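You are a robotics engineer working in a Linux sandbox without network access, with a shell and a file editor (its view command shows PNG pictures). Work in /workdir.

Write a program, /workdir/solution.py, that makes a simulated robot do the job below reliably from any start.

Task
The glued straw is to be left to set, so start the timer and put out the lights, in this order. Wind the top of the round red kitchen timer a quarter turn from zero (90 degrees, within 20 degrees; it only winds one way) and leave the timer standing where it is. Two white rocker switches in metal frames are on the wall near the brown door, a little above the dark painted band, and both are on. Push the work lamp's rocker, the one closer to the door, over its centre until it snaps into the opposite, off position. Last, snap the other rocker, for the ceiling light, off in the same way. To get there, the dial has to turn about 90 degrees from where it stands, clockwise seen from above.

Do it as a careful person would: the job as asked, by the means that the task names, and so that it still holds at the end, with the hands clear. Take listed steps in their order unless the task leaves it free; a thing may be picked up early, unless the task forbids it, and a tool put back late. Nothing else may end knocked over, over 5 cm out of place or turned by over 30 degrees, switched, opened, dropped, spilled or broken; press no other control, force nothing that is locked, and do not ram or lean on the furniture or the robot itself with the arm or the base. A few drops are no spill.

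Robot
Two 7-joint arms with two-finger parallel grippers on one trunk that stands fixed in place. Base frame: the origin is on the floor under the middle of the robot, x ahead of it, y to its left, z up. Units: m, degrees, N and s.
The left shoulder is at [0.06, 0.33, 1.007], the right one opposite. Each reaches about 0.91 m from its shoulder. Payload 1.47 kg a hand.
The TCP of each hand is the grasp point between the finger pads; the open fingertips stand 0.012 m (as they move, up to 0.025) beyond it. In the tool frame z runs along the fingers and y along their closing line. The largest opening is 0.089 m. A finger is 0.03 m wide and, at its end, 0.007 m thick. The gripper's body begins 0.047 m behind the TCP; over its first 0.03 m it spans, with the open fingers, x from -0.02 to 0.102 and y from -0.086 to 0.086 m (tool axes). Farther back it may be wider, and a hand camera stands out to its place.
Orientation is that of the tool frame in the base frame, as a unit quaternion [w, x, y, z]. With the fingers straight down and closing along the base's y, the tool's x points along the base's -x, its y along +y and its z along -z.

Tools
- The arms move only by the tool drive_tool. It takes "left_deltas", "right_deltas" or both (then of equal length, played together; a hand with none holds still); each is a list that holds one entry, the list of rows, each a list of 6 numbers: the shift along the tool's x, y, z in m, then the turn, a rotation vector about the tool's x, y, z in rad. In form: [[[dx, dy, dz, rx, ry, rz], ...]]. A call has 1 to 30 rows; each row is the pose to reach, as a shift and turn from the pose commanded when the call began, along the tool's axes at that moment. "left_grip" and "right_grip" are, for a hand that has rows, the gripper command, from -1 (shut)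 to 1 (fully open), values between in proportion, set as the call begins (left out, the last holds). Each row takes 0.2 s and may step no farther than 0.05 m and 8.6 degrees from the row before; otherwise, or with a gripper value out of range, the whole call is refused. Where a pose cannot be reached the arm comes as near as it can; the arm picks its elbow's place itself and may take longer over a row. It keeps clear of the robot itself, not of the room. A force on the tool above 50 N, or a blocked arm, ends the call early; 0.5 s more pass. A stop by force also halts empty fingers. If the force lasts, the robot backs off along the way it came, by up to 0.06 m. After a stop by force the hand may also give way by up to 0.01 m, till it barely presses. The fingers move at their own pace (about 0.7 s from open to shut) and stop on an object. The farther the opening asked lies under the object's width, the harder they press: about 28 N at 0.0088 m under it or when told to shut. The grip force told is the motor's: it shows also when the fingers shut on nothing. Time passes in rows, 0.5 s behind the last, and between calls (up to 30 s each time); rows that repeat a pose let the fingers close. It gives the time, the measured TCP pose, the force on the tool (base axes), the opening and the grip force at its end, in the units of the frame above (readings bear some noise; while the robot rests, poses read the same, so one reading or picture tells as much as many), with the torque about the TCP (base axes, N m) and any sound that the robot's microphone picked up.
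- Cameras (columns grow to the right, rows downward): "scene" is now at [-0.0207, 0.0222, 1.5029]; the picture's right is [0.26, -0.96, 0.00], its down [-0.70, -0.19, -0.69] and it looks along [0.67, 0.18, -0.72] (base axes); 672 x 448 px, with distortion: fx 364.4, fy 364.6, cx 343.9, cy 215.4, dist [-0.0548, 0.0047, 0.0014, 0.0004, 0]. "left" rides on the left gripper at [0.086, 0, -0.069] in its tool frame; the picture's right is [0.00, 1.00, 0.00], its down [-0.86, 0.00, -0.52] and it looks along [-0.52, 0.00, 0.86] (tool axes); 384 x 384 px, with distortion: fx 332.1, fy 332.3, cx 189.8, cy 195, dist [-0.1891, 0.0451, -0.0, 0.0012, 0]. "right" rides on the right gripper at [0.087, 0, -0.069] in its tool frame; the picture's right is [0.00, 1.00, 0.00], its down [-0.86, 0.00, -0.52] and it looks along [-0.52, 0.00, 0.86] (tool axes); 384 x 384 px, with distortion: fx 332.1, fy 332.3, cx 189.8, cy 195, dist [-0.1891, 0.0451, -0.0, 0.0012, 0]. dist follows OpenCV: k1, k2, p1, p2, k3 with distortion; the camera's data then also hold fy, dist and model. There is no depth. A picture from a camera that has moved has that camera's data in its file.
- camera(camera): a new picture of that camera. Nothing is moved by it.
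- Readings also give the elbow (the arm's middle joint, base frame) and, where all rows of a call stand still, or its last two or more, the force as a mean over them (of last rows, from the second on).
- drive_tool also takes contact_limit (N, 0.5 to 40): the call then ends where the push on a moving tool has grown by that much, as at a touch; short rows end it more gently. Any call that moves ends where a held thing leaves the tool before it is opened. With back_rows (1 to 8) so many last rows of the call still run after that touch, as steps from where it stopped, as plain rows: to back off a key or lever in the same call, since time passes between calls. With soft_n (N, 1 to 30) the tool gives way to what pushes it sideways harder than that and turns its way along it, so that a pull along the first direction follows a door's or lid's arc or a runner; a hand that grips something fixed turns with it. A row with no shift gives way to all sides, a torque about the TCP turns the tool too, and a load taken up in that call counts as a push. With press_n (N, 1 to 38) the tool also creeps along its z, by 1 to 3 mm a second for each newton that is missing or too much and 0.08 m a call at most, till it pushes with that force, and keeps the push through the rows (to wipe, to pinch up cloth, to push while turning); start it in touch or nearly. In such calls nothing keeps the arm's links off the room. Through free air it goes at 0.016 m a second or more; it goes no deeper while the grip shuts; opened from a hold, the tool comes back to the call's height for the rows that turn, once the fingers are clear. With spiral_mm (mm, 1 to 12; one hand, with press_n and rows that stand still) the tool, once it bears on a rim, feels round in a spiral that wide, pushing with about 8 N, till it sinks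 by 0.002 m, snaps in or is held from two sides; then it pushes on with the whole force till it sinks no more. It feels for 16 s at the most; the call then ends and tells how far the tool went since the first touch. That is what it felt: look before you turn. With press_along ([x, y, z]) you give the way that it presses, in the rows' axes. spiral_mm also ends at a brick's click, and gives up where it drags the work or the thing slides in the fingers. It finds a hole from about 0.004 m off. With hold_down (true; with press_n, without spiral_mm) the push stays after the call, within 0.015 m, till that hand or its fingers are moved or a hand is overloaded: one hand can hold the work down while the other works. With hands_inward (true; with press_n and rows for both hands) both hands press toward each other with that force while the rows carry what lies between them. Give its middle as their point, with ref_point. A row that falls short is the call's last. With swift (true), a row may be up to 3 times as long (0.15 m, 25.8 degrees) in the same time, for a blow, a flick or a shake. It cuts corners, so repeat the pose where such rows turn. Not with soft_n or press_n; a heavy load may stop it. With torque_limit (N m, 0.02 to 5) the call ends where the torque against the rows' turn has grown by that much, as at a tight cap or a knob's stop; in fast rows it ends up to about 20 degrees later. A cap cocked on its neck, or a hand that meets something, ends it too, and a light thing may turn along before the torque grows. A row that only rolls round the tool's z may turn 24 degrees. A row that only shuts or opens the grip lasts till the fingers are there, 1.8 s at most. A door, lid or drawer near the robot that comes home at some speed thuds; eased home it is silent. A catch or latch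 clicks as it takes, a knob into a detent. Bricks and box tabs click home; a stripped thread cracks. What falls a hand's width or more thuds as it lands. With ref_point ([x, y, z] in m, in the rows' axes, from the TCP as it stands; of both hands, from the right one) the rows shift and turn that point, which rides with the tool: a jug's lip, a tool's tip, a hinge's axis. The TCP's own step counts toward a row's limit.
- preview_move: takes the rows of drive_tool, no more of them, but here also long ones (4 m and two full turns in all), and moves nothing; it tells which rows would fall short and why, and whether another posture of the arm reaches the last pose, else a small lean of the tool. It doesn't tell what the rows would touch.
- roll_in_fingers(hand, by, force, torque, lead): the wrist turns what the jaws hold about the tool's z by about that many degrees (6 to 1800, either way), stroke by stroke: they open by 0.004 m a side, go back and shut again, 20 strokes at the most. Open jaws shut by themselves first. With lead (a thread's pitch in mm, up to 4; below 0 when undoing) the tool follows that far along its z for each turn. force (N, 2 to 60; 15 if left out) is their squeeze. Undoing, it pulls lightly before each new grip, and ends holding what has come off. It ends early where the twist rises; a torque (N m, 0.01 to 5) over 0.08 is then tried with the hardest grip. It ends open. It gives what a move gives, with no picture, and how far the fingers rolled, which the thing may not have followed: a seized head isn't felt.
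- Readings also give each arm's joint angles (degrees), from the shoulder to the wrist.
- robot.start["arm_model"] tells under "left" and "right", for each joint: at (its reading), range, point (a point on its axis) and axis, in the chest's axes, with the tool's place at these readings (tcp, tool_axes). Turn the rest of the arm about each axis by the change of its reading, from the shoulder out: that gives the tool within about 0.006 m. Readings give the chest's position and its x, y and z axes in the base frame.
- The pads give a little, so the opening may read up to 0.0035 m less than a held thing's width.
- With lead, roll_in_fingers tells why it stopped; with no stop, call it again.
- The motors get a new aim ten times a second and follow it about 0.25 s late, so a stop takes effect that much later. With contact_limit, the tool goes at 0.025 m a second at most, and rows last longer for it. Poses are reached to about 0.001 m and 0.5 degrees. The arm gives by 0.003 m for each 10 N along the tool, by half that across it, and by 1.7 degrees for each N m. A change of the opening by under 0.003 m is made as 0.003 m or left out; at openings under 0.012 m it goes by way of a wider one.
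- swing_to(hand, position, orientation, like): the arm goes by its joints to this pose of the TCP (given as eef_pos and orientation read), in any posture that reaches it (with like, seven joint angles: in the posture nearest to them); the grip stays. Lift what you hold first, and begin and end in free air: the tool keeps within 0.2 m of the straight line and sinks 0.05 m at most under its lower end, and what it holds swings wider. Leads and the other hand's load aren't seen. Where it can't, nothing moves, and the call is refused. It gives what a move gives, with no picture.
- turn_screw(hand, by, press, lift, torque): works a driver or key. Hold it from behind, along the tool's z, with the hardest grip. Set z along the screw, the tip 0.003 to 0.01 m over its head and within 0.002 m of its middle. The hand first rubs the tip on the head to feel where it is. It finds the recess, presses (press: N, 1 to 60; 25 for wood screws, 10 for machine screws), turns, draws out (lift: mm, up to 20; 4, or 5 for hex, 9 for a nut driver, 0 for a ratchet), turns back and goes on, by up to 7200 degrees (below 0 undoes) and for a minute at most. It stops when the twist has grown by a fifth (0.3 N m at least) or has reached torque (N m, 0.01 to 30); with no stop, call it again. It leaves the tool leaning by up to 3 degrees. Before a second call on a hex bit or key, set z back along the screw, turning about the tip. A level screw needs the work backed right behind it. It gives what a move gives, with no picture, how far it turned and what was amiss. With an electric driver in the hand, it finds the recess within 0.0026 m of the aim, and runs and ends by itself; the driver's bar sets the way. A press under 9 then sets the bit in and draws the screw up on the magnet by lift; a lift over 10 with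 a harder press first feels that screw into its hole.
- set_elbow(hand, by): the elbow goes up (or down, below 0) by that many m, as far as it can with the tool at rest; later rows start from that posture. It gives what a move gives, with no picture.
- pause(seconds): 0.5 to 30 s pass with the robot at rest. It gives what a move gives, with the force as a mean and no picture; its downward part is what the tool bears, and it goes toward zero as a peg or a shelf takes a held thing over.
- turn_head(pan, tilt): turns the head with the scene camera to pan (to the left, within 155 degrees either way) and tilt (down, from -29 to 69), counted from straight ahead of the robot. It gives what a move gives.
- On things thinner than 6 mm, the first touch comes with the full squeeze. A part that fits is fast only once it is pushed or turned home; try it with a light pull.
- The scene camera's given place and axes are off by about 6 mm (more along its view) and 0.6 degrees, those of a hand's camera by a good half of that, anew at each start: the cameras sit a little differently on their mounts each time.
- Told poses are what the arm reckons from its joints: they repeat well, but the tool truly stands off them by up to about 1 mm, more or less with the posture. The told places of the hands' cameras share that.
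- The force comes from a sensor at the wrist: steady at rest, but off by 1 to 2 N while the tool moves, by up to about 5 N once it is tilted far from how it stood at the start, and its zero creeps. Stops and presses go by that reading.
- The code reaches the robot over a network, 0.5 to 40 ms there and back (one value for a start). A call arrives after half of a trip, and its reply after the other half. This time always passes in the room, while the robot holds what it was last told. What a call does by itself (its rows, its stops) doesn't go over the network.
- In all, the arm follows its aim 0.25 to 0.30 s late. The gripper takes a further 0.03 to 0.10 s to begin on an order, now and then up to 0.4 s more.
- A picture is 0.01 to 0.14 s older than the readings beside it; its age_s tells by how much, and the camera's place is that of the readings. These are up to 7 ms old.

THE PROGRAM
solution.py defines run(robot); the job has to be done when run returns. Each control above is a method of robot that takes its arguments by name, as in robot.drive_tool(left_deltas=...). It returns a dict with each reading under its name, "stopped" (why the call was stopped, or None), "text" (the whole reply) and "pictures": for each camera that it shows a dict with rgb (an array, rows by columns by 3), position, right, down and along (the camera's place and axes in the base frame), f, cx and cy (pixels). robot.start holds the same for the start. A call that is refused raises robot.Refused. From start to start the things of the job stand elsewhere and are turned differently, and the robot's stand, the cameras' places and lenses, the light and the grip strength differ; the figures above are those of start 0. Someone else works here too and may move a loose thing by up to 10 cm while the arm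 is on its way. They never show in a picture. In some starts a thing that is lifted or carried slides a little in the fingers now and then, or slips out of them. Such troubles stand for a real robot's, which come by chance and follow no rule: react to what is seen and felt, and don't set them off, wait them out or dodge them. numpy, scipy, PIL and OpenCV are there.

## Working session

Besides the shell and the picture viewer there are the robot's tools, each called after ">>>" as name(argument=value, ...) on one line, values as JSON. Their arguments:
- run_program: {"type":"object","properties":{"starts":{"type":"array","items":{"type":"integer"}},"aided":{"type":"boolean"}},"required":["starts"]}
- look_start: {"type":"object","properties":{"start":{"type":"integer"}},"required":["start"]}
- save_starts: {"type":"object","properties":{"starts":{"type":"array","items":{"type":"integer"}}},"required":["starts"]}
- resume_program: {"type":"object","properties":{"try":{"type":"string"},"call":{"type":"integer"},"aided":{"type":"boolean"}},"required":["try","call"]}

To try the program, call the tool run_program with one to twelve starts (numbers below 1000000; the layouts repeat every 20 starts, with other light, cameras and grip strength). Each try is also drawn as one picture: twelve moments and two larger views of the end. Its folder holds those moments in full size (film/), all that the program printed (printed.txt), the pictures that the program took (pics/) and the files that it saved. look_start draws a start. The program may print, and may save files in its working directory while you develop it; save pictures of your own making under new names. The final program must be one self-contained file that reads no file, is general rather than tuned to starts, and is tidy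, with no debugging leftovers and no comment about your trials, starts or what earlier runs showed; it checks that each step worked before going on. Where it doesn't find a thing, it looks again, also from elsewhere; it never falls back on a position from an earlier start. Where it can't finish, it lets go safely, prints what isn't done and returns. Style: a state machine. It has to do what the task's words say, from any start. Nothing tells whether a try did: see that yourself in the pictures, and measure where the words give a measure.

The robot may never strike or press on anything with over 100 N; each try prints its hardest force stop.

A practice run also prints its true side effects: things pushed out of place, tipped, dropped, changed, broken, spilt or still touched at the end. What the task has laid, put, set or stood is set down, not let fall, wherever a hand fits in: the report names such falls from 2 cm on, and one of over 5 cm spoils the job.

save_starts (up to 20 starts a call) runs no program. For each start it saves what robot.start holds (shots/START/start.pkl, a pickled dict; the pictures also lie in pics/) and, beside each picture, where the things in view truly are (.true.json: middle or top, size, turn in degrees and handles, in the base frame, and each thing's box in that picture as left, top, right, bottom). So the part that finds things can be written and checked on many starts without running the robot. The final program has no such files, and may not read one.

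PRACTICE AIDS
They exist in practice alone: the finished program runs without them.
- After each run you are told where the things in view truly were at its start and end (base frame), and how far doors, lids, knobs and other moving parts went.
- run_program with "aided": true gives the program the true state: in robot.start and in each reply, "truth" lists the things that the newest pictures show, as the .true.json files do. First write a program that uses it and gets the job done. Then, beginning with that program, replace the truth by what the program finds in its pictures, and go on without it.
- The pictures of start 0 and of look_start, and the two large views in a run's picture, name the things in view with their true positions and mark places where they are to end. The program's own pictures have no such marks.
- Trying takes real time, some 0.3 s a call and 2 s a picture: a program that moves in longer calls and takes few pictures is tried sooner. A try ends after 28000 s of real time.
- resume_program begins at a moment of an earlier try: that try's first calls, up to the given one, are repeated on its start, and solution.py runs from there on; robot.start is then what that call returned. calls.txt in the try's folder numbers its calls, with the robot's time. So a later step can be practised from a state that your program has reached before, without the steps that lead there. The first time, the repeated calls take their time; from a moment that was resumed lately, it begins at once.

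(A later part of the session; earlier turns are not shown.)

```bash
cd /workdir && wc -l main.py && sed -n 1,420p main.py
```

```text
881 main.py
"""Wind the kitchen timer a quarter turn, then switch off the work lamp and the ceiling light.

The job is a state machine (class Job): each state is a method that returns the next state.
Lengths are in m, forces in N and angles in degrees, all in the robot's base frame.
"""
from collections import Counter, namedtuple
from contextlib import suppress
from dataclasses import dataclass, field
from enum import Enum, auto
from itertools import chain, combinations, product

import cv2
import numpy as np
from scipy.optimize import least_squares
from scipy.spatial.transform import Rotation

# The timer. Heights count from the top of its cap.
TIMER_RADIUS = 0.031
CAP_RINGS = ((0.0306, -0.013), (0.0306, -0.0117), (0.0281, -0.005), (0.016, 0.0))
SCALE_HEIGHTS = (-0.0145, -0.0265)
POINTER_HEIGHTS = (-0.0315, -0.0375)
QUARTER_TURN, WIND_TOLERANCE = 90.0, 20.0
WIND_AIM = QUARTER_TURN + 5.0   # the clockwork runs back 6 degrees a minute
WIND_SLACK = 8.0
WIND_PRESS = 15.0               # holds the timer's base still on what it stands on
GRIP_HEIGHT = -0.003            # of the TCP: the fingertips stay above the base
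HOVER_HEIGHT = 0.055
APPROACH_HEIGHTS = (0.25, 0.11)
INSPECTION_YAWS = (0, 60, 120, 180, 240, 300, 145, -60, -30, 30, -15, 15)

# The switches.
SWITCH_NAMES = ("work lamp", "ceiling light")   # in the order of the job, from the door outward
ROCKER_WIDTH, ROCKER_HEIGHT = 0.044, 0.056
ROCKER_LEVER = 0.018            # from the rocker's middle to where it is pushed
# Places of the hand's camera: before, beside and above a rocker.
ROCKER_VIEWS = ((0.23, 0.0, -0.015), (0.21, 0.01, -0.025), (0.26, -0.01, -0.005), (0.29, 0.0, -0.02))
# Attitudes of the hand, the best first: how far the fingers dip, and how far they may turn aside.
# A steep hand keeps the wrist well bent; a flat one reaches farther.
ATTITUDES = ((45, 0), (35, 10), (25, 18), (15, 18), (12, 35))
PUSH_FORCES = (6.0, 8.0, 11.0, 14.0)

# The robot. Points of the hand are in the tool frame.
UP = np.array([0.0, 0.0, 1.0])
FINGERS_DOWN = np.diag([-1.0, 1.0, -1.0])
TIP_EDGE = np.array([-0.01, 0.0, 0.024])        # of the shut fingers, away from the camera
HAND_CAMERA = np.array([0.086, 0.0, -0.069])
HAND_OUTLINE = np.array([(x, side * y, z) for side in (-1, 1) for x, y, z in (
    (-0.015, 0.055, 0.025), (0.015, 0.055, 0.025), (-0.02, 0.086, -0.06), (0.02, 0.086, -0.06),
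    (0.115, 0.02, -0.07), (-0.045, 0.03, -0.10), (-0.06, 0.05, -0.28))])
PARK_RADIUS, PARK_HEIGHT = 0.28, 0.93
WALL_MARGIN = 0.015
SWING_ROOM = 0.27               # how far a hand may stray while its arm changes posture
DEPTH_DOUBT = 0.03              # how far off a hand camera's distances may be
MAX_ROWS = 30

Pose = namedtuple("Pose", "place axes")
Rocker = namedtuple("Rocker", "centre tilt")    # tilt above 0: the upper half stands out


class Mishap(Exception):
    """A move went wrong; the step can be begun anew."""


class DeadEnd(Exception):
    """The job cannot go on."""


# ---------------------------------------------------------------------------- geometry

def unit(vector):
    return vector / np.linalg.norm(vector, axis=-1, keepdims=True)


def turn(axis, angle):
    return Rotation.from_euler(axis, angle, degrees=True).as_matrix()


def bearing(vector):
    return np.degrees(np.arctan2(vector[1], vector[0]))


def wrap(angle):
    return (angle + 180.0) % 360.0 - 180.0


def ring(radius, height, bearings):
    angles = np.radians(bearings)
    return np.c_[radius * np.cos(angles), radius * np.sin(angles), np.full(len(angles), height)]


def peak(values, index):
    """The place of the maximum at index, between the samples."""
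    before, at, after = values[index - 1:index + 2]
    bend = before - 2 * at + after
    return index + (np.clip(0.5 * (before - after) / bend, -1, 1) if bend < 0 else 0.0)


def delta(start, end):
    """The row that leads from one pose to another."""
    return np.r_[start.axes.T @ (end.place - start.place),
                 Rotation.from_matrix(start.axes.T @ end.axes).as_rotvec()]


class Wall:
    """The upright plane through both rockers."""

    def __init__(self, one, other):
        self.point = (one + other) / 2
        normal = unit(np.cross(other - one, UP))
        self.inward = normal * np.sign(normal @ self.point)
        self.along = np.cross(UP, self.inward)

    def gap(self, points):
        return (self.point - points) @ self.inward

    def clearance(self, pose):
        """The gap between the wall and a hand at this pose."""
        return self.gap(pose.place + HAND_OUTLINE @ pose.axes.T).min()


class View:
    """A picture with its camera's model."""

    def __init__(self, picture):
        self.rgb = np.asarray(picture["rgb"], np.float32)
        self.origin = np.array(picture["position"], float)
        self.axes = np.array([picture[name] for name in ("right", "down", "along")], float)
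        self.focal = picture["f"]
        self.matrix = np.array([[self.focal, 0, picture["cx"]],
                                [0, picture.get("fy", self.focal), picture["cy"]], [0, 0, 1.0]])
        self.dist = np.array(picture.get("dist", np.zeros(5)), float)

    def undistort(self, pixels):
        """Pixels as points of the image plane at distance 1."""
        pixels = np.asarray(pixels, float).reshape(-1, 1, 2)
        return cv2.undistortPoints(pixels, self.matrix, self.dist).reshape(-1, 2)

    def flatten(self, points):
        """Points of the room as points of the image plane at distance 1."""
        local = (points - self.origin) @ self.axes.T
        return local[..., :2] / np.maximum(local[..., 2:], 1e-3)

    def rays(self, flat):
        return np.c_[flat, np.ones(len(flat))] @ self.axes

    def colours(self, grid):
        """The colours seen at a grid of points of the room; black outside the picture."""
        flat = np.clip(self.flatten(grid).reshape(-1, 2), -1.5, 1.5)
        pixels = cv2.projectPoints(np.c_[flat, np.ones(len(flat))], np.zeros(3), np.zeros(3),
                                   self.matrix, self.dist)[0]
        return sample(self.rgb, pixels.reshape(grid.shape[:2] + (2,)))


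def sample(image, pixels):
    return cv2.remap(image, pixels.astype(np.float32), None, cv2.INTER_LINEAR)


def whole_blobs(mask, least_area):
    """The outlines of the mask's blobs that the picture's border does not cut."""
    outlines, tree = cv2.findContours(mask.astype(np.uint8), cv2.RETR_CCOMP, cv2.CHAIN_APPROX_NONE)
    limit = np.array(mask.shape[::-1]) - 1
    return [outline[:, 0] for index, outline in enumerate(outlines)
            if tree[0, index, 3] < 0 and cv2.contourArea(outline) >= least_area
            and outline.min() > 0 and (outline[:, 0] < limit).all()]


# ---------------------------------------------------------------------------- seeing the timer

def redness(rgb):
    """Near 1 for pure red, near 0 for grey, wood and brown."""
    red, green, blue = np.moveaxis(rgb, -1, 0)
    return (red - green - np.maximum(green - blue, 0)) / (red + 10)


def locate_timer(view):
    """The top of the timer's cap, from the red outline that fits the cap best, or None."""
    cap = np.vstack([ring(radius, height, np.arange(0, 360, 6)) for radius, height in CAP_RINGS])
    sides = ring(1, 0, np.arange(0, 360, 10))[:, :2].T
    found = []
    for outline in whole_blobs(redness(cv2.GaussianBlur(view.rgb, (0, 0), 0.8)) > 0.42, 60):
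        if cv2.contourArea(outline) < 0.75 * cv2.contourArea(cv2.convexHull(outline)):
            continue
        flat = view.undistort(outline)
        extent = (flat @ sides).max(0) + 0.3 / view.focal
        size = extent.mean()
        guess = view.origin + view.rays(flat).mean(0) * TIMER_RADIUS / size
        fit = least_squares(lambda top: ((view.flatten(top + cap) @ sides).max(0) - extent) / size,
                            guess, loss="cauchy", f_scale=0.02, x_scale=0.01)
        misfit = np.abs(fit.fun).mean()
        if misfit < 0.05 and 0.1 < fit.x[2] < 1.2 and np.hypot(*fit.x[:2]) < 1.2:
            found.append((misfit, fit.x))
    return min(found, key=lambda item: item[0])[1] if found else None


def timer_side(view, top, heights, bearings):
    """A strip of the timer's side, rolled out flat."""
    return view.colours(np.array([top + ring(TIMER_RADIUS, height, bearings)
                                  for height in np.linspace(*heights, 24)]))


def find_pointer(view, top):
    """The bearing of the red mark on the timer's base, or None if it does not face the camera."""
    bearings = bearing(view.origin - top) + np.arange(-50, 50.1, 0.5)
    profile = redness(timer_side(view, top, POINTER_HEIGHTS, bearings).mean(0))
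    profile = cv2.GaussianBlur(profile[None], (0, 0), 2)[0]
    flank = 16
    ridge = profile[flank:-flank] - np.maximum(profile[:-2 * flank], profile[2 * flank:])
    return bearings[flank + ridge.argmax()] if ridge.max() > 0.2 else None


def scale_marks(view, top, facing):
    """The pattern of the dial's scale round a bearing, two columns to a degree."""
    grey = timer_side(view, top, SCALE_HEIGHTS, facing + np.arange(-50, 50.1, 0.5)).mean(2) + 5
    return np.clip(grey / cv2.GaussianBlur(grey, (41, 1), 8) - 1, -0.4, 0.2)


def scale_shift(before, after):
    """How far the scale moved anticlockwise between two patterns, or None if it cannot be told."""
    if before is None or after is None:
        return None
    width = before.shape[1]
    shifts = np.arange(-30, 101)
    match = np.array([np.corrcoef(before[:, max(0, -shift):width - max(0, shift)].ravel(),
                                  after[:, max(0, shift):width - max(0, -shift)].ravel())[0, 1]
                      for shift in shifts])
    # The ticks repeat, so a long shift has to match clearly better than a short one.
    best = 1 + np.argmax((match - 0.002 * np.abs(shifts))[1:-1])
    return (shifts[0] + peak(match, best)) / 2 if match[best] > 0.5 else None


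# ---------------------------------------------------------------------------- seeing the switches

def edge_line(view, grey, start, end):
    """The line of the image plane along which a clockwise outline's side falls to dark."""
    outward = unit(np.array([end[1] - start[1], start[0] - end[0]]))
    spots = start + np.linspace(0.15, 0.85, 15)[:, None] * (end - start)
    steps = np.arange(-4, 4.1, 0.5)
    profiles = sample(grey, spots[:, None] + steps[:, None] * outward)
    falls = profiles[:, :-2] - profiles[:, 2:]
    offsets = [steps[1] + 0.5 * peak(fall, 1 + fall[1:-1].argmax()) for fall in falls]
    points = view.undistort(spots + np.outer(offsets, outward)) * view.focal
    dx, dy, x, y = cv2.fitLine(points.astype(np.float32), cv2.DIST_HUBER, 0.3, 0.01, 0.001).ravel()
    return np.array([dy, -dx, (dx * y - dy * x) / view.focal])


def bright_quads(view):
    """The corners, in the image plane, of four-sided patches with a darker rim all round."""
    grey = cv2.GaussianBlur(view.rgb.mean(2), (0, 0), 0.9)
    seen = []
    for level in np.geomspace(6, 245, 40):
        for outline in whole_blobs(grey > level, 80):
            hull = cv2.convexHull(outline)
            quad = cv2.approxPolyDP(hull, 0.04 * cv2.arcLength(hull, True), True)[:, 0]
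            full = cv2.contourArea(hull)
            if len(quad) != 4 or cv2.contourArea(outline) < 0.88 * full \
                    or cv2.contourArea(quad) < 0.78 * full:
                continue
            box = np.r_[outline.min(0), outline.max(0)]
            if any(np.abs(box - other).max() <= 1 for other in seen):
                continue
            seen.append(box)
            lines = np.array([edge_line(view, grey, quad[k - 1], quad[k]) for k in range(4)])
            corners = np.cross(lines, np.roll(lines, -1, 0))
            if np.abs(corners[:, 2]).min() > 0.3:
                yield corners[:, :2] / corners[:, 2:]


def fit_rocker(view, corners):
    """The rocker that looks like these corners, and how many pixels it misses them by."""
    rays = view.rays(corners)
    sight = unit(rays.mean(0))
    left = unit(np.cross(UP, sight))
    corners = corners[np.argsort(np.arctan2(rays @ np.cross(sight, left), rays @ left))]
    face = np.array([(0, -1, -1), (0, 1, -1), (0, 1, 1), (0, -1, 1)]) \
        * (0, ROCKER_WIDTH / 2, ROCKER_HEIGHT / 2)

    def misses(values):
        points = values[:3] + face @ turn("ZY", (values[3], -values[4])).T
        return np.r_[(view.flatten(points) - corners).ravel() * view.focal, values[4] / 30]

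    area = max(cv2.contourArea(corners.astype(np.float32)), 1e-6)
    guess = view.origin + rays.mean(0) * np.sqrt(ROCKER_WIDTH * ROCKER_HEIGHT / area)
    fit = least_squares(misses, np.r_[guess, bearing(sight), 0.0], method="lm",
                        x_scale=(0.01, 0.01, 0.01, 10, 10))
    return Rocker(fit.x[:3], fit.x[4]), np.sqrt(np.mean(fit.fun[:-1] ** 2))


def find_rockers(view):
    """All that has a rocker's shape and stands upright, the best fit first."""
    rockers = []
    fits = [fit_rocker(view, corners) for corners in bright_quads(view)]
    for rocker, misfit in sorted(fits, key=lambda item: item[1]):
        sight = unit(rocker.centre - view.origin)
        known = any(np.linalg.norm(np.cross(other.centre - view.origin, sight)) < ROCKER_WIDTH / 2
                    for other in rockers)
        if misfit < 1.0 and abs(rocker.tilt) < 20 and not known:
            rockers.append(rocker)
    return rockers


def find_switch_pair(view):
    """The rough middles of two rockers side by side, seen from above, or None."""
    near = [rocker.centre for rocker in find_rockers(view)
            if np.hypot(*rocker.centre[:2]) < 1.4 and 0.6 < rocker.centre[2] < view.origin[2] - 0.1]
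    for one, other in combinations(near, 2):
        drop = (one[2] + other[2]) / 2 - view.origin[2]
        pair = [view.origin + ray * drop / ray[2] for ray in (one - view.origin, other - view.origin)]
        if abs(one[2] - other[2]) < 0.06 and 0.07 < np.linalg.norm(pair[0] - pair[1]) < 0.4:
            return pair
    return None


def find_door(view, wall):
    """The point of the wall nearest to the switches where it is brown from top to bottom."""
    spots = wall.point + np.outer(sorted(np.arange(-1.2, 1.2, 0.02), key=abs), wall.along)
    grid = spots + np.linspace(-0.5, 0.1, 25)[:, None, None] * UP
    hue, saturation, value = cv2.split(cv2.cvtColor(view.colours(grid), cv2.COLOR_RGB2HSV))
    brown = (hue < 45) & (saturation > 0.42) & (value > 12)
    columns = np.flatnonzero(brown.mean(0) > 0.5)
    return spots[columns[2]] if len(columns) > 4 else None


# ---------------------------------------------------------------------------- the robot

class Body:
    """The robot's controls, with its latest readings."""

    def __init__(self, robot):
        self.robot = robot
        self.readings = dict(robot.start)

    def call(self, control, **arguments):
        try:
            reply = getattr(self.robot, control)(**arguments)
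        except self.robot.Refused as refusal:
            raise Mishap(f"{control} was refused: {refusal}") from refusal
        self.readings.update(reply)
        return reply

    def look(self, camera):
        return View(self.call("camera", camera=camera)["pictures"][camera])

    def look_round(self, tilt):
        """Views of the head's camera, ahead first and then ever farther to the sides."""
        for pan in (0, -30, 30, -65, 65):
            self.call("turn_head", pan=pan, tilt=tilt)
            yield self.look("scene")


class Arm:
    def __init__(self, body, name):
        self.body = body
        self.name = name
        self.side = 1 if name == "left" else -1
        self.shoulder = np.add(body.readings["chest position"],
                               body.readings["arm_model"][name]["point"][0])
        self.first_posture = list(self.reading("joint angles"))

    def reading(self, what):
        return self.body.readings[f"{self.name}_{what}"]

    @property
    def pose(self):
        quaternion = np.roll(self.reading("orientation"), -1)
        return Pose(np.array(self.reading("eef_pos")), Rotation.from_quat(quaternion).as_matrix())

    def look(self):
        return self.body.look(self.name)

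    def drive(self, rows, control="drive_tool", **options):
        rows = np.asarray(rows, float).tolist()
        return self.body.call(control, **{f"{self.name}_deltas": [rows]}, **options)

    def grip(self, command):
        self.drive(np.zeros((2, 6)), **{f"{self.name}_grip": command})

    def reaches(self, *poses):
        reply = self.drive([delta(self.pose, pose) for pose in poses], "preview_move")
        return "fall short" not in reply["text"]

    def is_at(self, pose, slack):
        row = delta(self.pose, pose)
        return np.linalg.norm(row[:3]) < slack and np.linalg.norm(row[3:]) < 10 * slack

    def move(self, pose, slack=0.003):
        """Go through free air in a straight line, starting and ending gently."""
        for _ in range(3):
            if self.is_at(pose, slack):
                return
            row = delta(self.pose, pose)
            steps = max(np.linalg.norm(row[:3]) / 0.03, np.degrees(np.linalg.norm(row[3:])) / 5.3)
            part = min(1.0, (MAX_ROWS - 3) / steps)
            ease = (1 - np.cos(np.linspace(0, np.pi, int(steps * part) + 3)[1:])) / 2
            reply = self.drive(np.outer(np.r_[ease, 1] * part, row))
            if reply["stopped"]:
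                raise Mishap(f"the {self.name} arm was {reply['stopped']}")
        if not self.is_at(pose, 3 * slack):
            raise Mishap(f"the {self.name} arm does not reach {pose.place.round(3)}")

    def shift(self, offset):
        self.move(Pose(self.pose.place + offset, self.pose.axes), slack=0.01)

    def feel(self, pose, force, step=0.002):
        """Creep toward a pose till the hand meets this force."""
        row = delta(self.pose, pose)
        count = int(np.clip(np.linalg.norm(row[:3]) / step, 2, MAX_ROWS))
        return self.drive(np.outer(np.arange(1, count + 1) / count, row), contact_limit=force)

    def straighten(self, may_swing):
        """Undo the twists that the joints gather on their way, as far as the arm agrees to."""
        twisted = np.abs(self.reading("joint angles"))[[2, 4]].max() > 90
        if twisted and may_swing:
            with suppress(Mishap):
                self.body.call("swing_to", hand=self.name, position=self.reading("eef_pos"),
                               orientation=self.reading("orientation"), like=self.first_posture)
        with suppress(Mishap):
            self.body.call("set_elbow", hand=self.name, by=0.3)


# ---------------------------------------------------------------------------- the job
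```

```bash
cd /workdir && sed -n 420,900p main.py; cat dev/log_tail.py; cat dev/show.sh
```

```text
# ---------------------------------------------------------------------------- the job

@dataclass
class Timer:
    top: np.ndarray = None      # the middle of its cap
    pointer: float = None       # the bearing of the mark on its base, if that can be seen
    marks: np.ndarray = None    # its scale as seen from the hand just before a stroke
    wound: float = 0.0
    followed: bool = True       # whether every stroke could be measured on the scale
    is_set: bool = False


@dataclass
class Switch:
    name: str
    centre: np.ndarray = None
    proud_half: float = 0.0     # 1 if the upper half stands out while it is on, -1 if the lower
    brightness: float = 0.0     # of the picture just before the first push
    clicked: bool = False
    is_off: bool = False
    tried: Counter = field(default_factory=Counter)     # pushes, by arm and attitude


class State(Enum):
    LOWER_HANDS = auto()
    FIND_SWITCHES = auto()
    MEASURE_SWITCHES = auto()
    FIND_TIMER = auto()
    APPROACH_TIMER = auto()
    INSPECT_TIMER = auto()
    GRIP_DIAL = auto()
    WIND_DIAL = auto()
    CHECK_DIAL = auto()
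    PUSH_ROCKER = auto()
    CHECK_ROCKER = auto()
    WITHDRAW = auto()
    RECOVER = auto()
    GIVE_UP = auto()
    END = auto()


class Job:
    def __init__(self, robot):
        self.body = Body(robot)
        self.arms = [Arm(self.body, "left"), Arm(self.body, "right")]
        self.attempts = Counter()
        self.wall = None
        self.timer = Timer()
        self.switches = [Switch(name) for name in SWITCH_NAMES]
        self.arm = None             # the arm at work; the other one is parked
        self.yaw = 0.0              # of its hand over the timer, not wrapped
        self.lean = 0.0             # of that hand toward its camera, to keep off a near wall
        self.stroke = 0.0           # the angle by which it is about to wind
        self.camera_error = None    # what its camera adds to a place at yaw 0

    def run(self):
        state = State.LOWER_HANDS
        while state is not State.END:
            try:
                state = getattr(self, state.name.lower())()
            except (Mishap, DeadEnd) as trouble:
                print(f"In {state.name}: {trouble}.")
                if state is State.GIVE_UP:
                    state = State.END
                else:
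                    state = State.RECOVER if isinstance(trouble, Mishap) else State.GIVE_UP
        self.report()

    def report(self):
        left = [] if self.timer.is_set else ["winding the timer a quarter turn"]
        left += [f"switching off the {switch.name}" for switch in self.switches if not switch.is_off]
        print(f"Not done: {', '.join(left)}." if left else "The job is done.")

    def attempt(self, what, most):
        """Count a try at something and tell how many went before it."""
        self.attempts[what] += 1
        if self.attempts[what] > most:
            raise DeadEnd(f"could not {what} in {most} tries")
        return self.attempts[what] - 1

    # ------------------------------------------------------------------------ sharing the room

    def park(self, arm):
        """Bring a hand before its own shoulder, as far out as the wall allows."""
        spots = ring(PARK_RADIUS, PARK_HEIGHT, -arm.side * np.arange(0, 51, 10))
        poses = [Pose(arm.shoulder * (1, 1, 0) + spot, FINGERS_DOWN) for spot in spots]
        best = max(poses, key=lambda pose: min(self.wall.clearance(pose), 0.08))
        arm.move(best, slack=0.02)
        arm.straighten(may_swing=self.wall.clearance(best) > SWING_ROOM)

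    def employ(self, arm):
        """Make this the working arm, with the other one out of its way."""
        if arm is not self.arm:
            self.park(next(other for other in self.arms if other is not arm))
            self.arm = arm

    def arms_for(self, point):
        """Both arms; first the one that comes at a point more squarely to the wall."""
        before = point - 0.35 * self.wall.inward
        return sorted(self.arms, key=lambda arm: np.linalg.norm(arm.shoulder - before))

    def let_go(self):
        """Release what the working hand holds and draw it back along its fingers."""
        if self.arm is None:
            return
        if self.arm.reading("opening") > 0.01:
            self.arm.grip(1)
        if self.arm.pose.place[2] < PARK_HEIGHT - 0.1:
            self.arm.shift(0.15 * UP)
        elif self.wall.clearance(self.arm.pose) < 0.06:
            self.arm.shift(-0.08 * self.wall.inward)
        self.arm.grip(1)

    # ------------------------------------------------------------------------ at the switches

    def next_switch(self):
        return next((switch for switch in self.switches if not switch.is_off), None)

    def hand_axes(self, switch, arm, attitude):
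        dip, most_aside = attitude
        square = bearing(self.wall.inward)
        aside = np.clip(wrap(bearing(switch.centre - arm.shoulder) - square), -most_aside, most_aside)
        return turn("ZY", (square + aside, dip - 90)) @ FINGERS_DOWN

    def view_pose(self, switch, axes, place):
        back, aside, above = place
        camera = switch.centre - back * self.wall.inward + aside * self.wall.along + above * UP
        return Pose(camera - axes @ HAND_CAMERA, axes)

    def push_pose(self, switch, axes, depth):
        edge = switch.centre + switch.proud_half * ROCKER_LEVER * UP + depth * self.wall.inward
        return Pose(edge - axes @ TIP_EDGE, axes)

    def plan_push(self, switch):
        """An arm and an attitude that reach through the whole push, untried ones first."""
        options = product(self.arms_for(self.wall.point), ATTITUDES)
        depths = np.linspace(-0.1, DEPTH_DOUBT, 14)
        for arm, attitude in sorted(options, key=lambda option: switch.tried[option]):
            axes = self.hand_axes(switch, arm, attitude)
            if arm.reaches(*(self.push_pose(switch, axes, depth) for depth in depths)):
                return arm, attitude
        raise Mishap(f"no arm reaches the {switch.name}'s switch")

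    def rocker_sightings(self, switch):
        """Look at a rocker from one place after another, keeping track of where it is.
        Yields each view and the half that stands out, or 0 where the view does not show that."""
        for place in ROCKER_VIEWS:
            poses = (self.view_pose(switch, self.hand_axes(switch, self.arm, attitude), place)
                     for attitude in ATTITUDES)
            pose = next(filter(self.arm.reaches, poses), None)
            if pose is None:
                continue
            self.arm.move(pose, slack=0.006)
            view = self.arm.look()
            half = 0
            for rocker in find_rockers(view):
                error = rocker.centre - switch.centre
                aside = abs(error @ self.wall.along)
                if np.linalg.norm(error) < (DEPTH_DOUBT if switch.proud_half else 0.12) and aside < 0.06:
                    switch.centre = rocker.centre
                    # From off to a side, the rocker's flanks falsify its tilt.
                    if np.hypot(aside, error[2]) < 0.02 and 2.5 < abs(rocker.tilt) < 13:
                        half = np.sign(rocker.tilt)
                    break
            yield view, half

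    # ------------------------------------------------------------------------ at the timer

    def over_timer(self, yaw, height=HOVER_HEIGHT, back=0.0):
        """The hand above the timer, set back toward its camera's side."""
        return Pose(self.timer.top + turn("z", yaw) @ (-back, 0, height),
                    turn("ZY", (yaw, -self.lean)) @ FINGERS_DOWN)

    def sweep(self, start, end, height=HOVER_HEIGHT):
        yaws = np.linspace(start, end, int(abs(end - start) / 15) + 2)
        return [self.over_timer(yaw, height) for yaw in yaws]

    def is_clear(self, poses):
        return min(map(self.wall.clearance, poses)) > WALL_MARGIN

    def swivel(self, yaw, back=0.0, onward=()):
        """Turn the hovering hand to a yaw, the long way round if need be. It stays, and False
        is returned, if the wall or the joints bar the way there or on to the onward poses."""
        goal = self.over_timer(yaw, back=back)
        way = self.sweep(self.yaw, yaw)[1:]
        if not (self.is_clear([*way, goal, *onward]) and self.arm.reaches(*way[::2], goal, *onward)):
            return False
        for pose in way[9:-1:10] + [goal]:
            self.arm.move(pose)
        self.yaw = yaw
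        return True

    def timer_sightings(self, yaws):
        """Look at the timer's side from each yaw that is free: the view, and the top or None."""
        for yaw in yaws:
            if self.swivel(yaw, back=0.03) or self.swivel(yaw):
                view = self.arm.look()
                yield view, locate_timer(view)

    def is_in_place(self, top):
        """Whether a top seen just now stands on the timer's known axis."""
        if top is None:
            return False
        error = top - turn("z", self.yaw) @ self.camera_error - self.timer.top
        return np.hypot(*error[:2]) < (0.008 if self.timer.wound else 0.004)

    def line_up(self):
        """Swivel to where the longest winding stroke that fits begins, and return its angle."""
        side = self.arm.side
        middles = sorted(side * np.arange(-50, 151, 10), key=lambda middle: abs(middle - 40 * side))
        for angle in (WIND_AIM - self.timer.wound) / np.array([1, 2, 3, 5]):
            for middle in middles:
                first = middle + angle / 2
                if self.swivel(first, onward=self.sweep(first, first - angle, GRIP_HEIGHT)):
                    return angle
        raise Mishap("there is no room to turn the dial")

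    def read_scale(self):
        """The dial's scale as the hand sees it, or None if the timer is not in its place."""
        view = self.arm.look()
        top = locate_timer(view)
        return scale_marks(view, top, self.yaw + 180) if self.is_in_place(top) else None

    def read_pointer(self):
        """The present bearing of the base's mark, or None if it is not seen."""
        side = self.arm.side
        yaws = self.timer.pointer - 180 - np.array([0, 35, -35, 80])
        for view, top in self.timer_sightings(side * ((side * yaws + 60) % 360 - 60)):
            pointer = find_pointer(view, top) if self.is_in_place(top) else None
            if pointer is not None:
                return pointer
        return None

    def is_ticking(self):
        """Whether the scale creeps back, as it does only while the timer is wound."""
        before = self.read_scale()
        for _ in range(3):
            self.body.call("pause", seconds=7)
            if (scale_shift(before, self.read_scale()) or 0.0) > 0.4:
                return True
        return False

    def leave_timer(self):
        self.swivel(np.clip(self.yaw, -60, 60))
        self.arm.shift((self.timer.top[2] + APPROACH_HEIGHTS[0] - self.arm.pose.place[2]) * UP
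                       - 0.03 * self.wall.inward)
        self.park(self.arm)

    # ------------------------------------------------------------------------ the states

    def lower_hands(self):
        """Straight down, the hands leave the head's view without nearing the unmeasured wall."""
        for arm in self.arms:
            arm.move(Pose(np.r_[arm.pose.place[:2], PARK_HEIGHT], FINGERS_DOWN), slack=0.03)
            arm.straighten(may_swing=False)
        return State.FIND_SWITCHES

    def find_switches(self):
        """The head finds the two switches roughly, and which of them is nearer to the door."""
        tilts = (30, 45, 15)
        pair = None
        for view in self.body.look_round(tilts[self.attempt("find the switches and the door", 3)]):
            pair = pair or find_switch_pair(view)
            door = find_door(view, Wall(*pair)) if pair else None
            if door is not None:
                self.wall = Wall(*pair)
                pair.sort(key=lambda centre: np.linalg.norm(centre - door))
                self.switches = [Switch(name, centre) for name, centre in zip(SWITCH_NAMES, pair)]
                return State.MEASURE_SWITCHES
        return State.FIND_SWITCHES

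    def measure_switches(self):
        """A hand sees both rockers from near by while the lights are on, and so fixes the wall."""
        self.employ(self.arms_for(self.wall.point)[0])
        error = np.zeros(3)
        for switch in self.switches:
            rough = switch.centre
            switch.centre = rough + error
            switch.proud_half = next((half for _, half in self.rocker_sightings(switch) if half), 0)
            if not switch.proud_half:
                self.park(self.arm)
                return State.FIND_SWITCHES
            error = switch.centre - rough
        self.wall.point = np.mean([switch.centre for switch in self.switches], axis=0)
        self.park(self.arm)
        return State.FIND_TIMER

    def find_timer(self):
        self.attempt("find the timer", 6)
        for view in chain(self.body.look_round(55), (arm.look() for arm in self.arms)):
            self.timer.top = locate_timer(view)
            if self.timer.top is not None:
                return State.APPROACH_TIMER
        for arm in self.arms:
            self.park(arm)
        return State.FIND_TIMER

    def approach_timer(self):
        """Come down over the timer in stages, following it with the hand's camera."""
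        self.employ(self.arms_for(self.timer.top)[0])
        side = self.arm.side
        self.yaw = side * np.clip(side * bearing(self.wall.inward), -50, 90)
        for height in APPROACH_HEIGHTS:
            self.lean = 15 if self.wall.gap(self.timer.top) < 0.1 else 0
            pose = self.over_timer(self.yaw, height, back=height * (0.3 if self.lean else -0.1))
            too_near = max(0.0, 3 * WALL_MARGIN - self.wall.clearance(pose))
            self.arm.move(Pose(pose.place - too_near * self.wall.inward, pose.axes), slack=0.02)
            top = locate_timer(self.arm.look())
            if top is None:
                self.park(self.arm)
                return State.FIND_TIMER
            self.timer.top = top
        return State.INSPECT_TIMER

    def inspect_timer(self):
        """Look round the timer for its base's mark. The views also give its true axis,
        since the camera's error turns with the hand and the timer does not."""
        self.attempt("get hold of the dial", 8)
        timer = self.timer
        timer.pointer = None
        tops, equations = [], []
        for view, top in self.timer_sightings(self.arm.side * np.array(INSPECTION_YAWS)):
            if top is None or np.linalg.norm(top - timer.top) > 0.04:
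                self.leave_timer()
                return State.FIND_TIMER
            tops.append(top)
            equations.append(np.c_[np.eye(3), turn("z", self.yaw)[:, :2]])
            if timer.pointer is None:
                timer.pointer = find_pointer(view, top)
            if len(tops) >= (6 if timer.pointer is None else 3):
                break
        if not tops:
            raise Mishap("there is no room for the hand over the timer")
        # The last two equations keep the camera's error small where the views hardly differ.
        matrix = np.vstack(equations + [0.05 * np.eye(5)[3:]])
        seen = np.r_[np.ravel(tops), 0, 0]
        solution = np.linalg.lstsq(matrix, seen, rcond=None)[0]
        if np.abs(matrix @ solution - seen).max() > 0.003:
            timer.top = tops[-1]
            return State.INSPECT_TIMER
        timer.top, self.camera_error = solution[:3], np.r_[solution[3:], 0]
        return State.GRIP_DIAL if timer.wound < WIND_AIM - WIND_SLACK else State.CHECK_DIAL

    def grip_dial(self):
        """Feel the cap's height with the shut fingers, then take the dial from above."""
        arm, timer = self.arm, self.timer
        self.stroke = self.line_up()
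        hover = self.over_timer(self.yaw)
        arm.grip(-1)
        touched = arm.feel(self.over_timer(self.yaw, TIP_EDGE[2] - DEPTH_DOUBT), 3.0)["stopped"]
        height = arm.pose.place[2] - TIP_EDGE[2] - timer.top[2] + GRIP_HEIGHT
        arm.move(hover)
        arm.grip(1)
        if touched and not arm.feel(self.over_timer(self.yaw, height), 4.0, step=0.003)["stopped"]:
            timer.marks = self.read_scale()
            if timer.marks is not None:
                arm.grip(-1)
                if abs(arm.reading("opening") - 2 * TIMER_RADIUS) < 0.006:
                    return State.WIND_DIAL
                arm.grip(1)
        arm.move(hover)
        return State.INSPECT_TIMER

    def wind_dial(self):
        """Turn clockwise while pressing down, let go, and see whether the scale came along."""
        arm, timer = self.arm, self.timer
        start = arm.pose
        down = start.axes.T @ -UP
        shares = np.r_[np.zeros(6), np.linspace(0, 1, min(int(self.stroke / 5) + 2, 22)), 1, 1]
        arm.drive(np.outer(shares, np.r_[0, 0, 0, np.radians(self.stroke) * down]),
                  press_n=WIND_PRESS, press_along=down.tolist())
        turned = np.degrees(delta(start, arm.pose)[3:] @ down)
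        self.yaw -= turned
        timer.wound += turned
        timer.top = timer.top + (arm.pose.place - start.place) * (1, 1, 0)
        arm.grip(1)
        slip = scale_shift(timer.marks, self.read_scale())
        if slip is None:
            timer.followed = False
        else:
            timer.wound -= slip
        arm.move(self.over_timer(self.yaw))
        return State.CHECK_DIAL

    def check_dial(self):
        """What the base turned along does not count as wound. Where the scale or the base's
        mark could not be read, the timer must be seen to run."""
        timer = self.timer
        if timer.pointer is not None:
            before, timer.pointer = timer.pointer, self.read_pointer()
            if timer.pointer is not None:
                timer.wound -= wrap(before - timer.pointer)
        if timer.wound < WIND_AIM - WIND_SLACK:
            self.attempt("wind the dial far enough", 8)
            return State.GRIP_DIAL
        if timer.wound > QUARTER_TURN + WIND_TOLERANCE:
            raise DeadEnd(f"the timer is wound by {timer.wound:.0f} degrees and cannot be turned back")
        if (timer.pointer is None or not timer.followed) and not self.is_ticking():
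            raise Mishap("the timer is not seen to run")
        timer.is_set = True
        print(f"The timer is wound by {timer.wound:.0f} degrees.")
        self.leave_timer()
        return State.PUSH_ROCKER

    def push_rocker(self):
        """Push the half that stood out while on; to push it once more changes nothing."""
        switch = self.next_switch()
        force = PUSH_FORCES[self.attempt(f"switch off the {switch.name}", len(PUSH_FORCES))]
        self.employ(self.arms_for(self.wall.point)[0])
        arm, attitude = self.plan_push(switch)
        switch.tried[arm, attitude] += 1
        self.employ(arm)
        for view, half in self.rocker_sightings(switch):
            switch.brightness = switch.brightness or view.rgb.mean()
            if half:
                break
        axes = self.hand_axes(switch, arm, attitude)
        ready = self.push_pose(switch, axes, -DEPTH_DOUBT)
        arm.grip(-1)
        arm.move(ready, slack=0.002)
        reply = arm.feel(self.push_pose(switch, axes, DEPTH_DOUBT), force)
        switch.clicked |= "click" in reply["text"]
        arm.move(ready, slack=0.005)
        arm.grip(1)
        return State.CHECK_ROCKER

    def check_rocker(self):
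        """Two of three signs must agree: it clicked, it is darker, the other half stands out."""
        switch = self.next_switch()
        for view, half in self.rocker_sightings(switch):
            signs = (switch.clicked, view.rgb.mean() < 0.85 * switch.brightness,
                     half == -switch.proud_half)
            switch.is_off = sum(signs) >= 2
            if half or switch.is_off:
                break
        if switch.is_off:
            print(f"The {switch.name} is off.")
        return State.PUSH_ROCKER if self.next_switch() else State.WITHDRAW

    def withdraw(self):
        self.park(self.arm)
        return State.END

    def recover(self):
        """Get clear of everything and take the job up at its first unfinished step."""
        self.attempt("get past a mishap", 4)
        self.let_go()
        if self.arm:
            self.park(self.arm)
        if not all(switch.proud_half for switch in self.switches):
            return State.FIND_SWITCHES
        if not self.timer.is_set:
            return State.FIND_TIMER
        return State.PUSH_ROCKER if self.next_switch() else State.END

    def give_up(self):
        self.let_go()
        return State.END


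def run(robot):
    Job(robot).run()


# ---- development logger (not part of the final program)
def _install():
    import functools
    np.set_printoptions(precision=4, suppress=True, linewidth=200)
    G=globals()
    import builtins
    F=open('log.txt','w')
    def print(*a): builtins.print(*a,file=F,flush=True)
    def both(*a): print(*a); builtins.print(*a)
    G['print']=both; G['_log']=print
    def wrapf(name):
        f=G[name]
        def g(*a,**k):
            r=f(*a,**k); print('    ',name,r); return r
        G[name]=g
    for n in ['locate_timer','find_timer','find_pointer','scale_shift','find_rockers','find_switch_pair','find_door']:
        if n in G: wrapf(n)
    for st in State:
        if st is State.END: continue
        def mk(f,st):
            def g(self):
                print('==',st.name,self.body.readings['t']); return f(self)
            return g
        setattr(Job,st.name.lower(),mk(getattr(Job,st.name.lower()),st))
    oc=Body.call; last={}
    def call(self,control,**a):
        try: r=oc(self,control,**a)
        except Mishap as m:
            print('   REFUSED',m); raise
        h='left' if 'left_deltas' in a else 'right'
        if control=='drive_tool':
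            print('  ',h[0],len(a[h+'_deltas'][0]),{k:v for k,v in a.items() if 'deltas' not in k} or '',r[h+'_eef_pos'],[round(x) for x in r[h+'_joint angles']],r[h+'_wrist_force'],r[h+'_ft_torque'][2],r[h+'_opening'],r[h+'_finger_force'],(r['stopped'] or '')[:70],[l for l in r['text'].split('\n') if not l.startswith(('t:','left_','right_','chest','head p','stopped','left joints','right joints'))] or '',r['t'])
        elif control in ('set_elbow','swing_to'): print('  ',control,[round(x) for x in r[a['hand']+'_joint angles']],r[a['hand']+'_eef_pos'],r['stopped'],r['t'])
        elif control=='preview_move' and 'every row' not in r['text']: print('   PREVIEW',r['text'][:250])
        for t in r.get('truth') or []:
            v=(t['centre'],round(t.get('now',t.get('yaw',0))/2)*2)
            if last.get(t['name'])!=v: last[t['name']]=v; print('       TRUE',t['name'],t['centre'],t.get('now',t.get('yaw')))
        return r
    Body.call=call
_install()
_run=run
def run(robot):
    _run(robot)
sed -e 's/Rocker(centre=array//g; s/np.float64//g; s/the force on the tool changed by as mu.\?//; s/^_*$//' $1/log.txt | cut -c1-${2:-190}
```

```bash
cd /workdir && sh dev/show.sh runs/006_start55 170 | grep -n '==' | head -30; sh dev/show.sh runs/006_start55 200 | awk '/== APPROACH_TIMER/{f=1} f' | head -70
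```

```text
1:== LOWER_HANDS 0.0
6:== FIND_SWITCHES 7.7
10:== MEASURE_SWITCHES 8.9
21:== FIND_TIMER 23.9
23:== APPROACH_TIMER 25.2
28:== INSPECT_TIMER 30.9
38:== GRIP_DIAL 40.5
47:== INSPECT_TIMER 56.4
57:== GRIP_DIAL 67.5
66:== INSPECT_TIMER 83.7
76:== GRIP_DIAL 94.8
85:== INSPECT_TIMER 110.9
95:== GRIP_DIAL 122.0
104:== INSPECT_TIMER 138.1
114:== GRIP_DIAL 149.2
123:== INSPECT_TIMER 165.3
133:== GRIP_DIAL 176.4
142:== INSPECT_TIMER 192.6
152:== GRIP_DIAL 203.8
161:== INSPECT_TIMER 219.9
171:== GRIP_DIAL 231.0
180:== INSPECT_TIMER 246.9
182:== GIVE_UP 246.9
== APPROACH_TIMER 25.2
   l 14  [0.4824, 0.0791, 0.7266] [154, -51, -121, 119, -62, 49, -154] [0.1, 0.3, 0.0] 0.0 0.0888 0.0   29.2
     locate_timer [0.4396 0.0921 0.5243]
   l 6  [0.4475, 0.0846, 0.6345] [161, -58, -133, 120, -76, 40, -144] [0.3, 0.2, 0.0] -0.01 0.0888 0.0   30.9
     locate_timer [0.44   0.0932 0.5248]
== INSPECT_TIMER 30.9
   l 11  [0.4104, 0.093, 0.58] [158, -69, -133, 121, -91, 43, -89] [0.1, 0.2, 0.2] 0.0 0.0888 0.0   33.7
     locate_timer [0.4429 0.0949 0.5241]
     find_pointer None
   l 14  [0.4248, 0.0675, 0.58] [161, -71, -132, 116, -89, 45, -30] [0.2, 0.2, 0.1] -0.01 0.0888 0.1   37.1
     locate_timer [0.4431 0.0983 0.5239]
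     find_pointer None
   l 14  [0.4551, 0.0674, 0.5795] [163, -72, -133, 111, -86, 45, 25] [0.0, 0.1, 0.1] -0.01 0.0888 0.0   40.5
     locate_timer [0.44   0.1001 0.5235]
     find_pointer -43.83728047098886
== GRIP_DIAL 40.5
   l 9  [0.4397, 0.0964, 0.579] [158, -70, -133, 117, -89, 44, -7] [0.2, 0.0, 0.4] -0.01 0.0888 0.0   42.8
   l 2 {'left_grip': -1} [0.4397, 0.0964, 0.5789] [158, -70, -133, 117, -89, 44, -7] [0.0, 0.2, 0.3] 0.0 0.0 16.3   44.4
   l 30 {'contact_limit': 3.0} [0.4398, 0.0968, 0.549] [160, -74, -136, 113, -91, 42, -6] [0.2, 0.0, 0.5] 0.0 0.0 16.2 stopped in row 17 (left hand):   48.3
   l 3  [0.4399, 0.0962, 0.579] [158, -70, -133, 117, -89, 43, -6] [0.4, 0.2, 0.1] -0.01 0.0 16.4   49.4
   l 2 {'left_grip': 1} [0.44, 0.0962, 0.5789] [158, -70, -133, 117, -89, 43, -6] [0.4, 0.0, 0.1] -0.01 0.0888 0.0   50.9
   l 18 {'contact_limit': 4.0} [0.4402, 0.0973, 0.5217] [159, -80, -136, 110, -96, 44, -5] [0.1, 0.0, 0.6] -0.01 0.0888 0.1   55.1
     locate_timer None
   l 4  [0.4393, 0.0963, 0.5792] [155, -73, -130, 117, -91, 47, -6] [0.3, 0.0, 0.1] -0.01 0.0888 0.1   56.4
== INSPECT_TIMER 56.4
   l 19  [0.4104, 0.0966, 0.5792] [156, -71, -132, 121, -93, 45, -89] [0.0, 0.0, 0.4] -0.01 0.0888 0.1   60.8
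     locate_timer [0.4431 0.0946 0.5242]
     find_pointer None
   l 14  [0.4254, 0.0705, 0.5785] [159, -73, -130, 116, -91, 47, -31] [0.1, 0.4, 0.5] -0.01 0.0888 0.0   64.2
     locate_timer [0.4432 0.0986 0.5237]
     find_pointer None
   l 14  [0.4546, 0.0707, 0.5792] [159, -75, -129, 112, -88, 48, 25] [0.0, -0.2, 0.2] 0.0 0.0888 0.1   67.5
     locate_timer [0.4397 0.1002 0.5235]
     find_pointer -43.51263970304203
== GRIP_DIAL 67.5
   l 9  [0.44, 0.0967, 0.5786] [156, -72, -131, 117, -90, 46, -6] [0.3, -0.1, 0.5] -0.01 0.0888 0.1   69.9
   l 2 {'left_grip': -1} [0.4401, 0.0966, 0.5786] [156, -72, -131, 117, -90, 46, -6] [0.0, -0.4, 0.5] -0.01 0.0 18.1   71.5
   l 30 {'contact_limit': 3.0} [0.4401, 0.0961, 0.5491] [158, -76, -133, 113, -94, 45, -6] [-0.1, 0.1, 0.9] 0.0 0.0 16.1 stopped in row 17 (left hand):   75.3
   l 3  [0.4391, 0.0971, 0.5782] [155, -73, -130, 117, -91, 47, -7] [0.0, 0.0, 0.3] 0.0 0.0 18.4   76.5
   l 2 {'left_grip': 1} [0.439, 0.0969, 0.5783] [155, -73, -130, 117, -91, 47, -7] [0.0, 0.1, 0.3] -0.01 0.0888 0.2   78.2
   l 18 {'contact_limit': 4.0} [0.4405, 0.0966, 0.5222] [159, -80, -135, 110, -96, 45, -5] [0.2, -0.4, 0.5] 0.01 0.0888 0.2   82.4
     locate_timer None
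   l 4  [0.439, 0.0965, 0.5788] [155, -73, -130, 117, -92, 46, -6] [0.4, 0.2, 0.0] -0.01 0.0888 0.0   83.7
== INSPECT_TIMER 83.7
   l 19  [0.4102, 0.0965, 0.5791] [156, -71, -132, 121, -93, 45, -89] [0.3, 0.3, -0.1] -0.01 0.0888 0.1   88.1
     locate_timer [0.4431 0.0947 0.5241]
     find_pointer None
   l 14  [0.4252, 0.0701, 0.5786] [159, -74, -130, 116, -92, 48, -30] [0.0, 0.2, 0.3] -0.01 0.0888 0.1   91.5
     locate_timer [0.4432 0.0984 0.5238]
     find_pointer None
   l 14  [0.455, 0.0705, 0.5789] [159, -75, -129, 111, -88, 48, 25] [0.0, -0.1, 0.2] -0.01 0.0888 0.0   94.8
     locate_timer [0.4398 0.1001 0.5234]
     find_pointer -43.62217668939096
== GRIP_DIAL 94.8
   l 9  [0.4396, 0.0966, 0.5787] [156, -72, -131, 117, -91, 46, -6] [-0.2, 0.1, -0.1] -0.01 0.0888 0.1   97.2
   l 2 {'left_grip': -1} [0.4396, 0.0966, 0.5787] [156, -72, -131, 117, -91, 46, -6] [0.0, 0.0, -0.1] -0.01 0.0 17.5   98.8
   l 30 {'contact_limit': 3.0} [0.44, 0.0968, 0.5489] [157, -76, -133, 113, -94, 45, -6] [-0.4, 0.3, 0.7] -0.01 0.0 16.0 stopped in row 17 (left hand):   102.6
   l 3  [0.4399, 0.0968, 0.5788] [155, -73, -130, 117, -91, 47, -7] [-0.2, 0.3, 0.1] -0.01 0.0 18.2   103.7
   l 2 {'left_grip': 1} [0.4396, 0.0965, 0.5787] [155, -73, -130, 117, -91, 47, -6] [0.1, 0.3, 0.2] -0.01 0.0888 0.1   105.4
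   l 18 {'contact_limit': 4.0} [0.4406, 0.0959, 0.5222] [158, -81, -135, 110, -97, 45, -5] [0.0, 0.1, 0.6] 0.0 0.0888 0.0   109.6
     locate_timer None
   l 4  [0.4398, 0.0968, 0.5784] [155, -73, -130, 117, -91, 47, -6] [-0.1, 0.2, 0.1] -0.01 0.0888 0.1   110.9
== INSPECT_TIMER 110.9
   l 19  [0.4091, 0.096, 0.579] [156, -71, -132, 122, -94, 45, -89] [-0.2, 0.2, 0.5] -0.01 0.0888 0.0   115.3
     locate_timer [0.443  0.0947 0.5244]
     find_pointer None
   l 14  [0.4257, 0.0707, 0.5786] [158, -74, -129, 116, -91, 48, -31] [-0.1, 0.0, 0.5] -0.01 0.0888 0.1   118.7
     locate_timer [0.4432 0.0985 0.5236]
     find_pointer None
   l 14  [0.4549, 0.07, 0.5789] [160, -74, -130, 112, -88, 48, 25] [-0.3, 0.3, 0.5] -0.01 0.0888 0.0   122.0
```

```bash
cd /workdir && ls runs/006_start55/pics | head -40; cat dev/util.py; cat dev/mont.py
```

```text
000_left.json
000_left.png
000_right.json
000_right.png
000_scene.json
000_scene.png
007_scene.json
007_scene.png
013_left.json
013_left.png
016_left.json
016_left.png
019_left.json
019_left.png
024_scene.json
024_scene.png
026_left.json
026_left.png
029_left.json
029_left.png
032_left.json
032_left.png
036_left.json
036_left.png
039_left.json
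039_left.png
050_left.json
050_left.png
055_left.json
055_left.png
058_left.json
058_left.png
062_left.json
062_left.png
072_left.json
072_left.png
077_left.json
077_left.png
080_left.json
080_left.png
import json, numpy as np, cv2, glob
def load(f):
    d=json.load(open(f[:-4]+'.json'))
    d={k:(np.array(v) if isinstance(v,list) else v) for k,v in d.items()}
    d['rgb']=cv2.imread(f)[:,:,::-1].copy(); return d
class View:
    def __init__(s,p):
        s.rgb=np.asarray(p['rgb']); s.origin=np.array(p['position'],float)
        s.axes=np.array([p['right'],p['down'],p['along']],float)
        s.K=np.array([[p['f'],0,p['cx']],[0,p.get('fy',p['f']),p['cy']],[0,0,1.]]); s.dist=np.array(p.get('dist',[0]*5),float)
    def flat(s,px): return cv2.undistortPoints(np.asarray(px,float).reshape(-1,1,2),s.K,s.dist).reshape(-1,2)
    def project(s,P):
        c=(np.asarray(P).reshape(-1,3)-s.origin)@s.axes.T
        return cv2.projectPoints(c,np.zeros(3),np.zeros(3),s.K,s.dist)[0].reshape(np.shape(P)[:-1]+(2,))
import sys, numpy as np, cv2
out=sys.argv[1]; cols=int(sys.argv[2]); sc=float(sys.argv[3]); fs=sys.argv[4:]
ims=[cv2.imread(f) for f in fs]
H=max(i.shape[0] for i in ims); W=max(i.shape[1] for i in ims)
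o=[]
for f,i in zip(fs,ims):
    c=np.zeros((H,W,3),np.uint8); c[:i.shape[0],:i.shape[1]]=i
    c=cv2.resize(c,None,fx=sc,fy=sc,interpolation=cv2.INTER_AREA if sc<1 else cv2.INTER_CUBIC)
    p=f.split('/'); cv2.putText(c,(p[1] if len(p)>2 else '')+' '+p[-1][:-4],(2,12),0,0.4,(0,255,255),1)
    o.append(c)
while len(o)%cols: o.append(o[0]*0)
cv2.imwrite(out,np.vstack([np.hstack(o[k:k+cols]) for k in range(0,len(o),cols)]))
```

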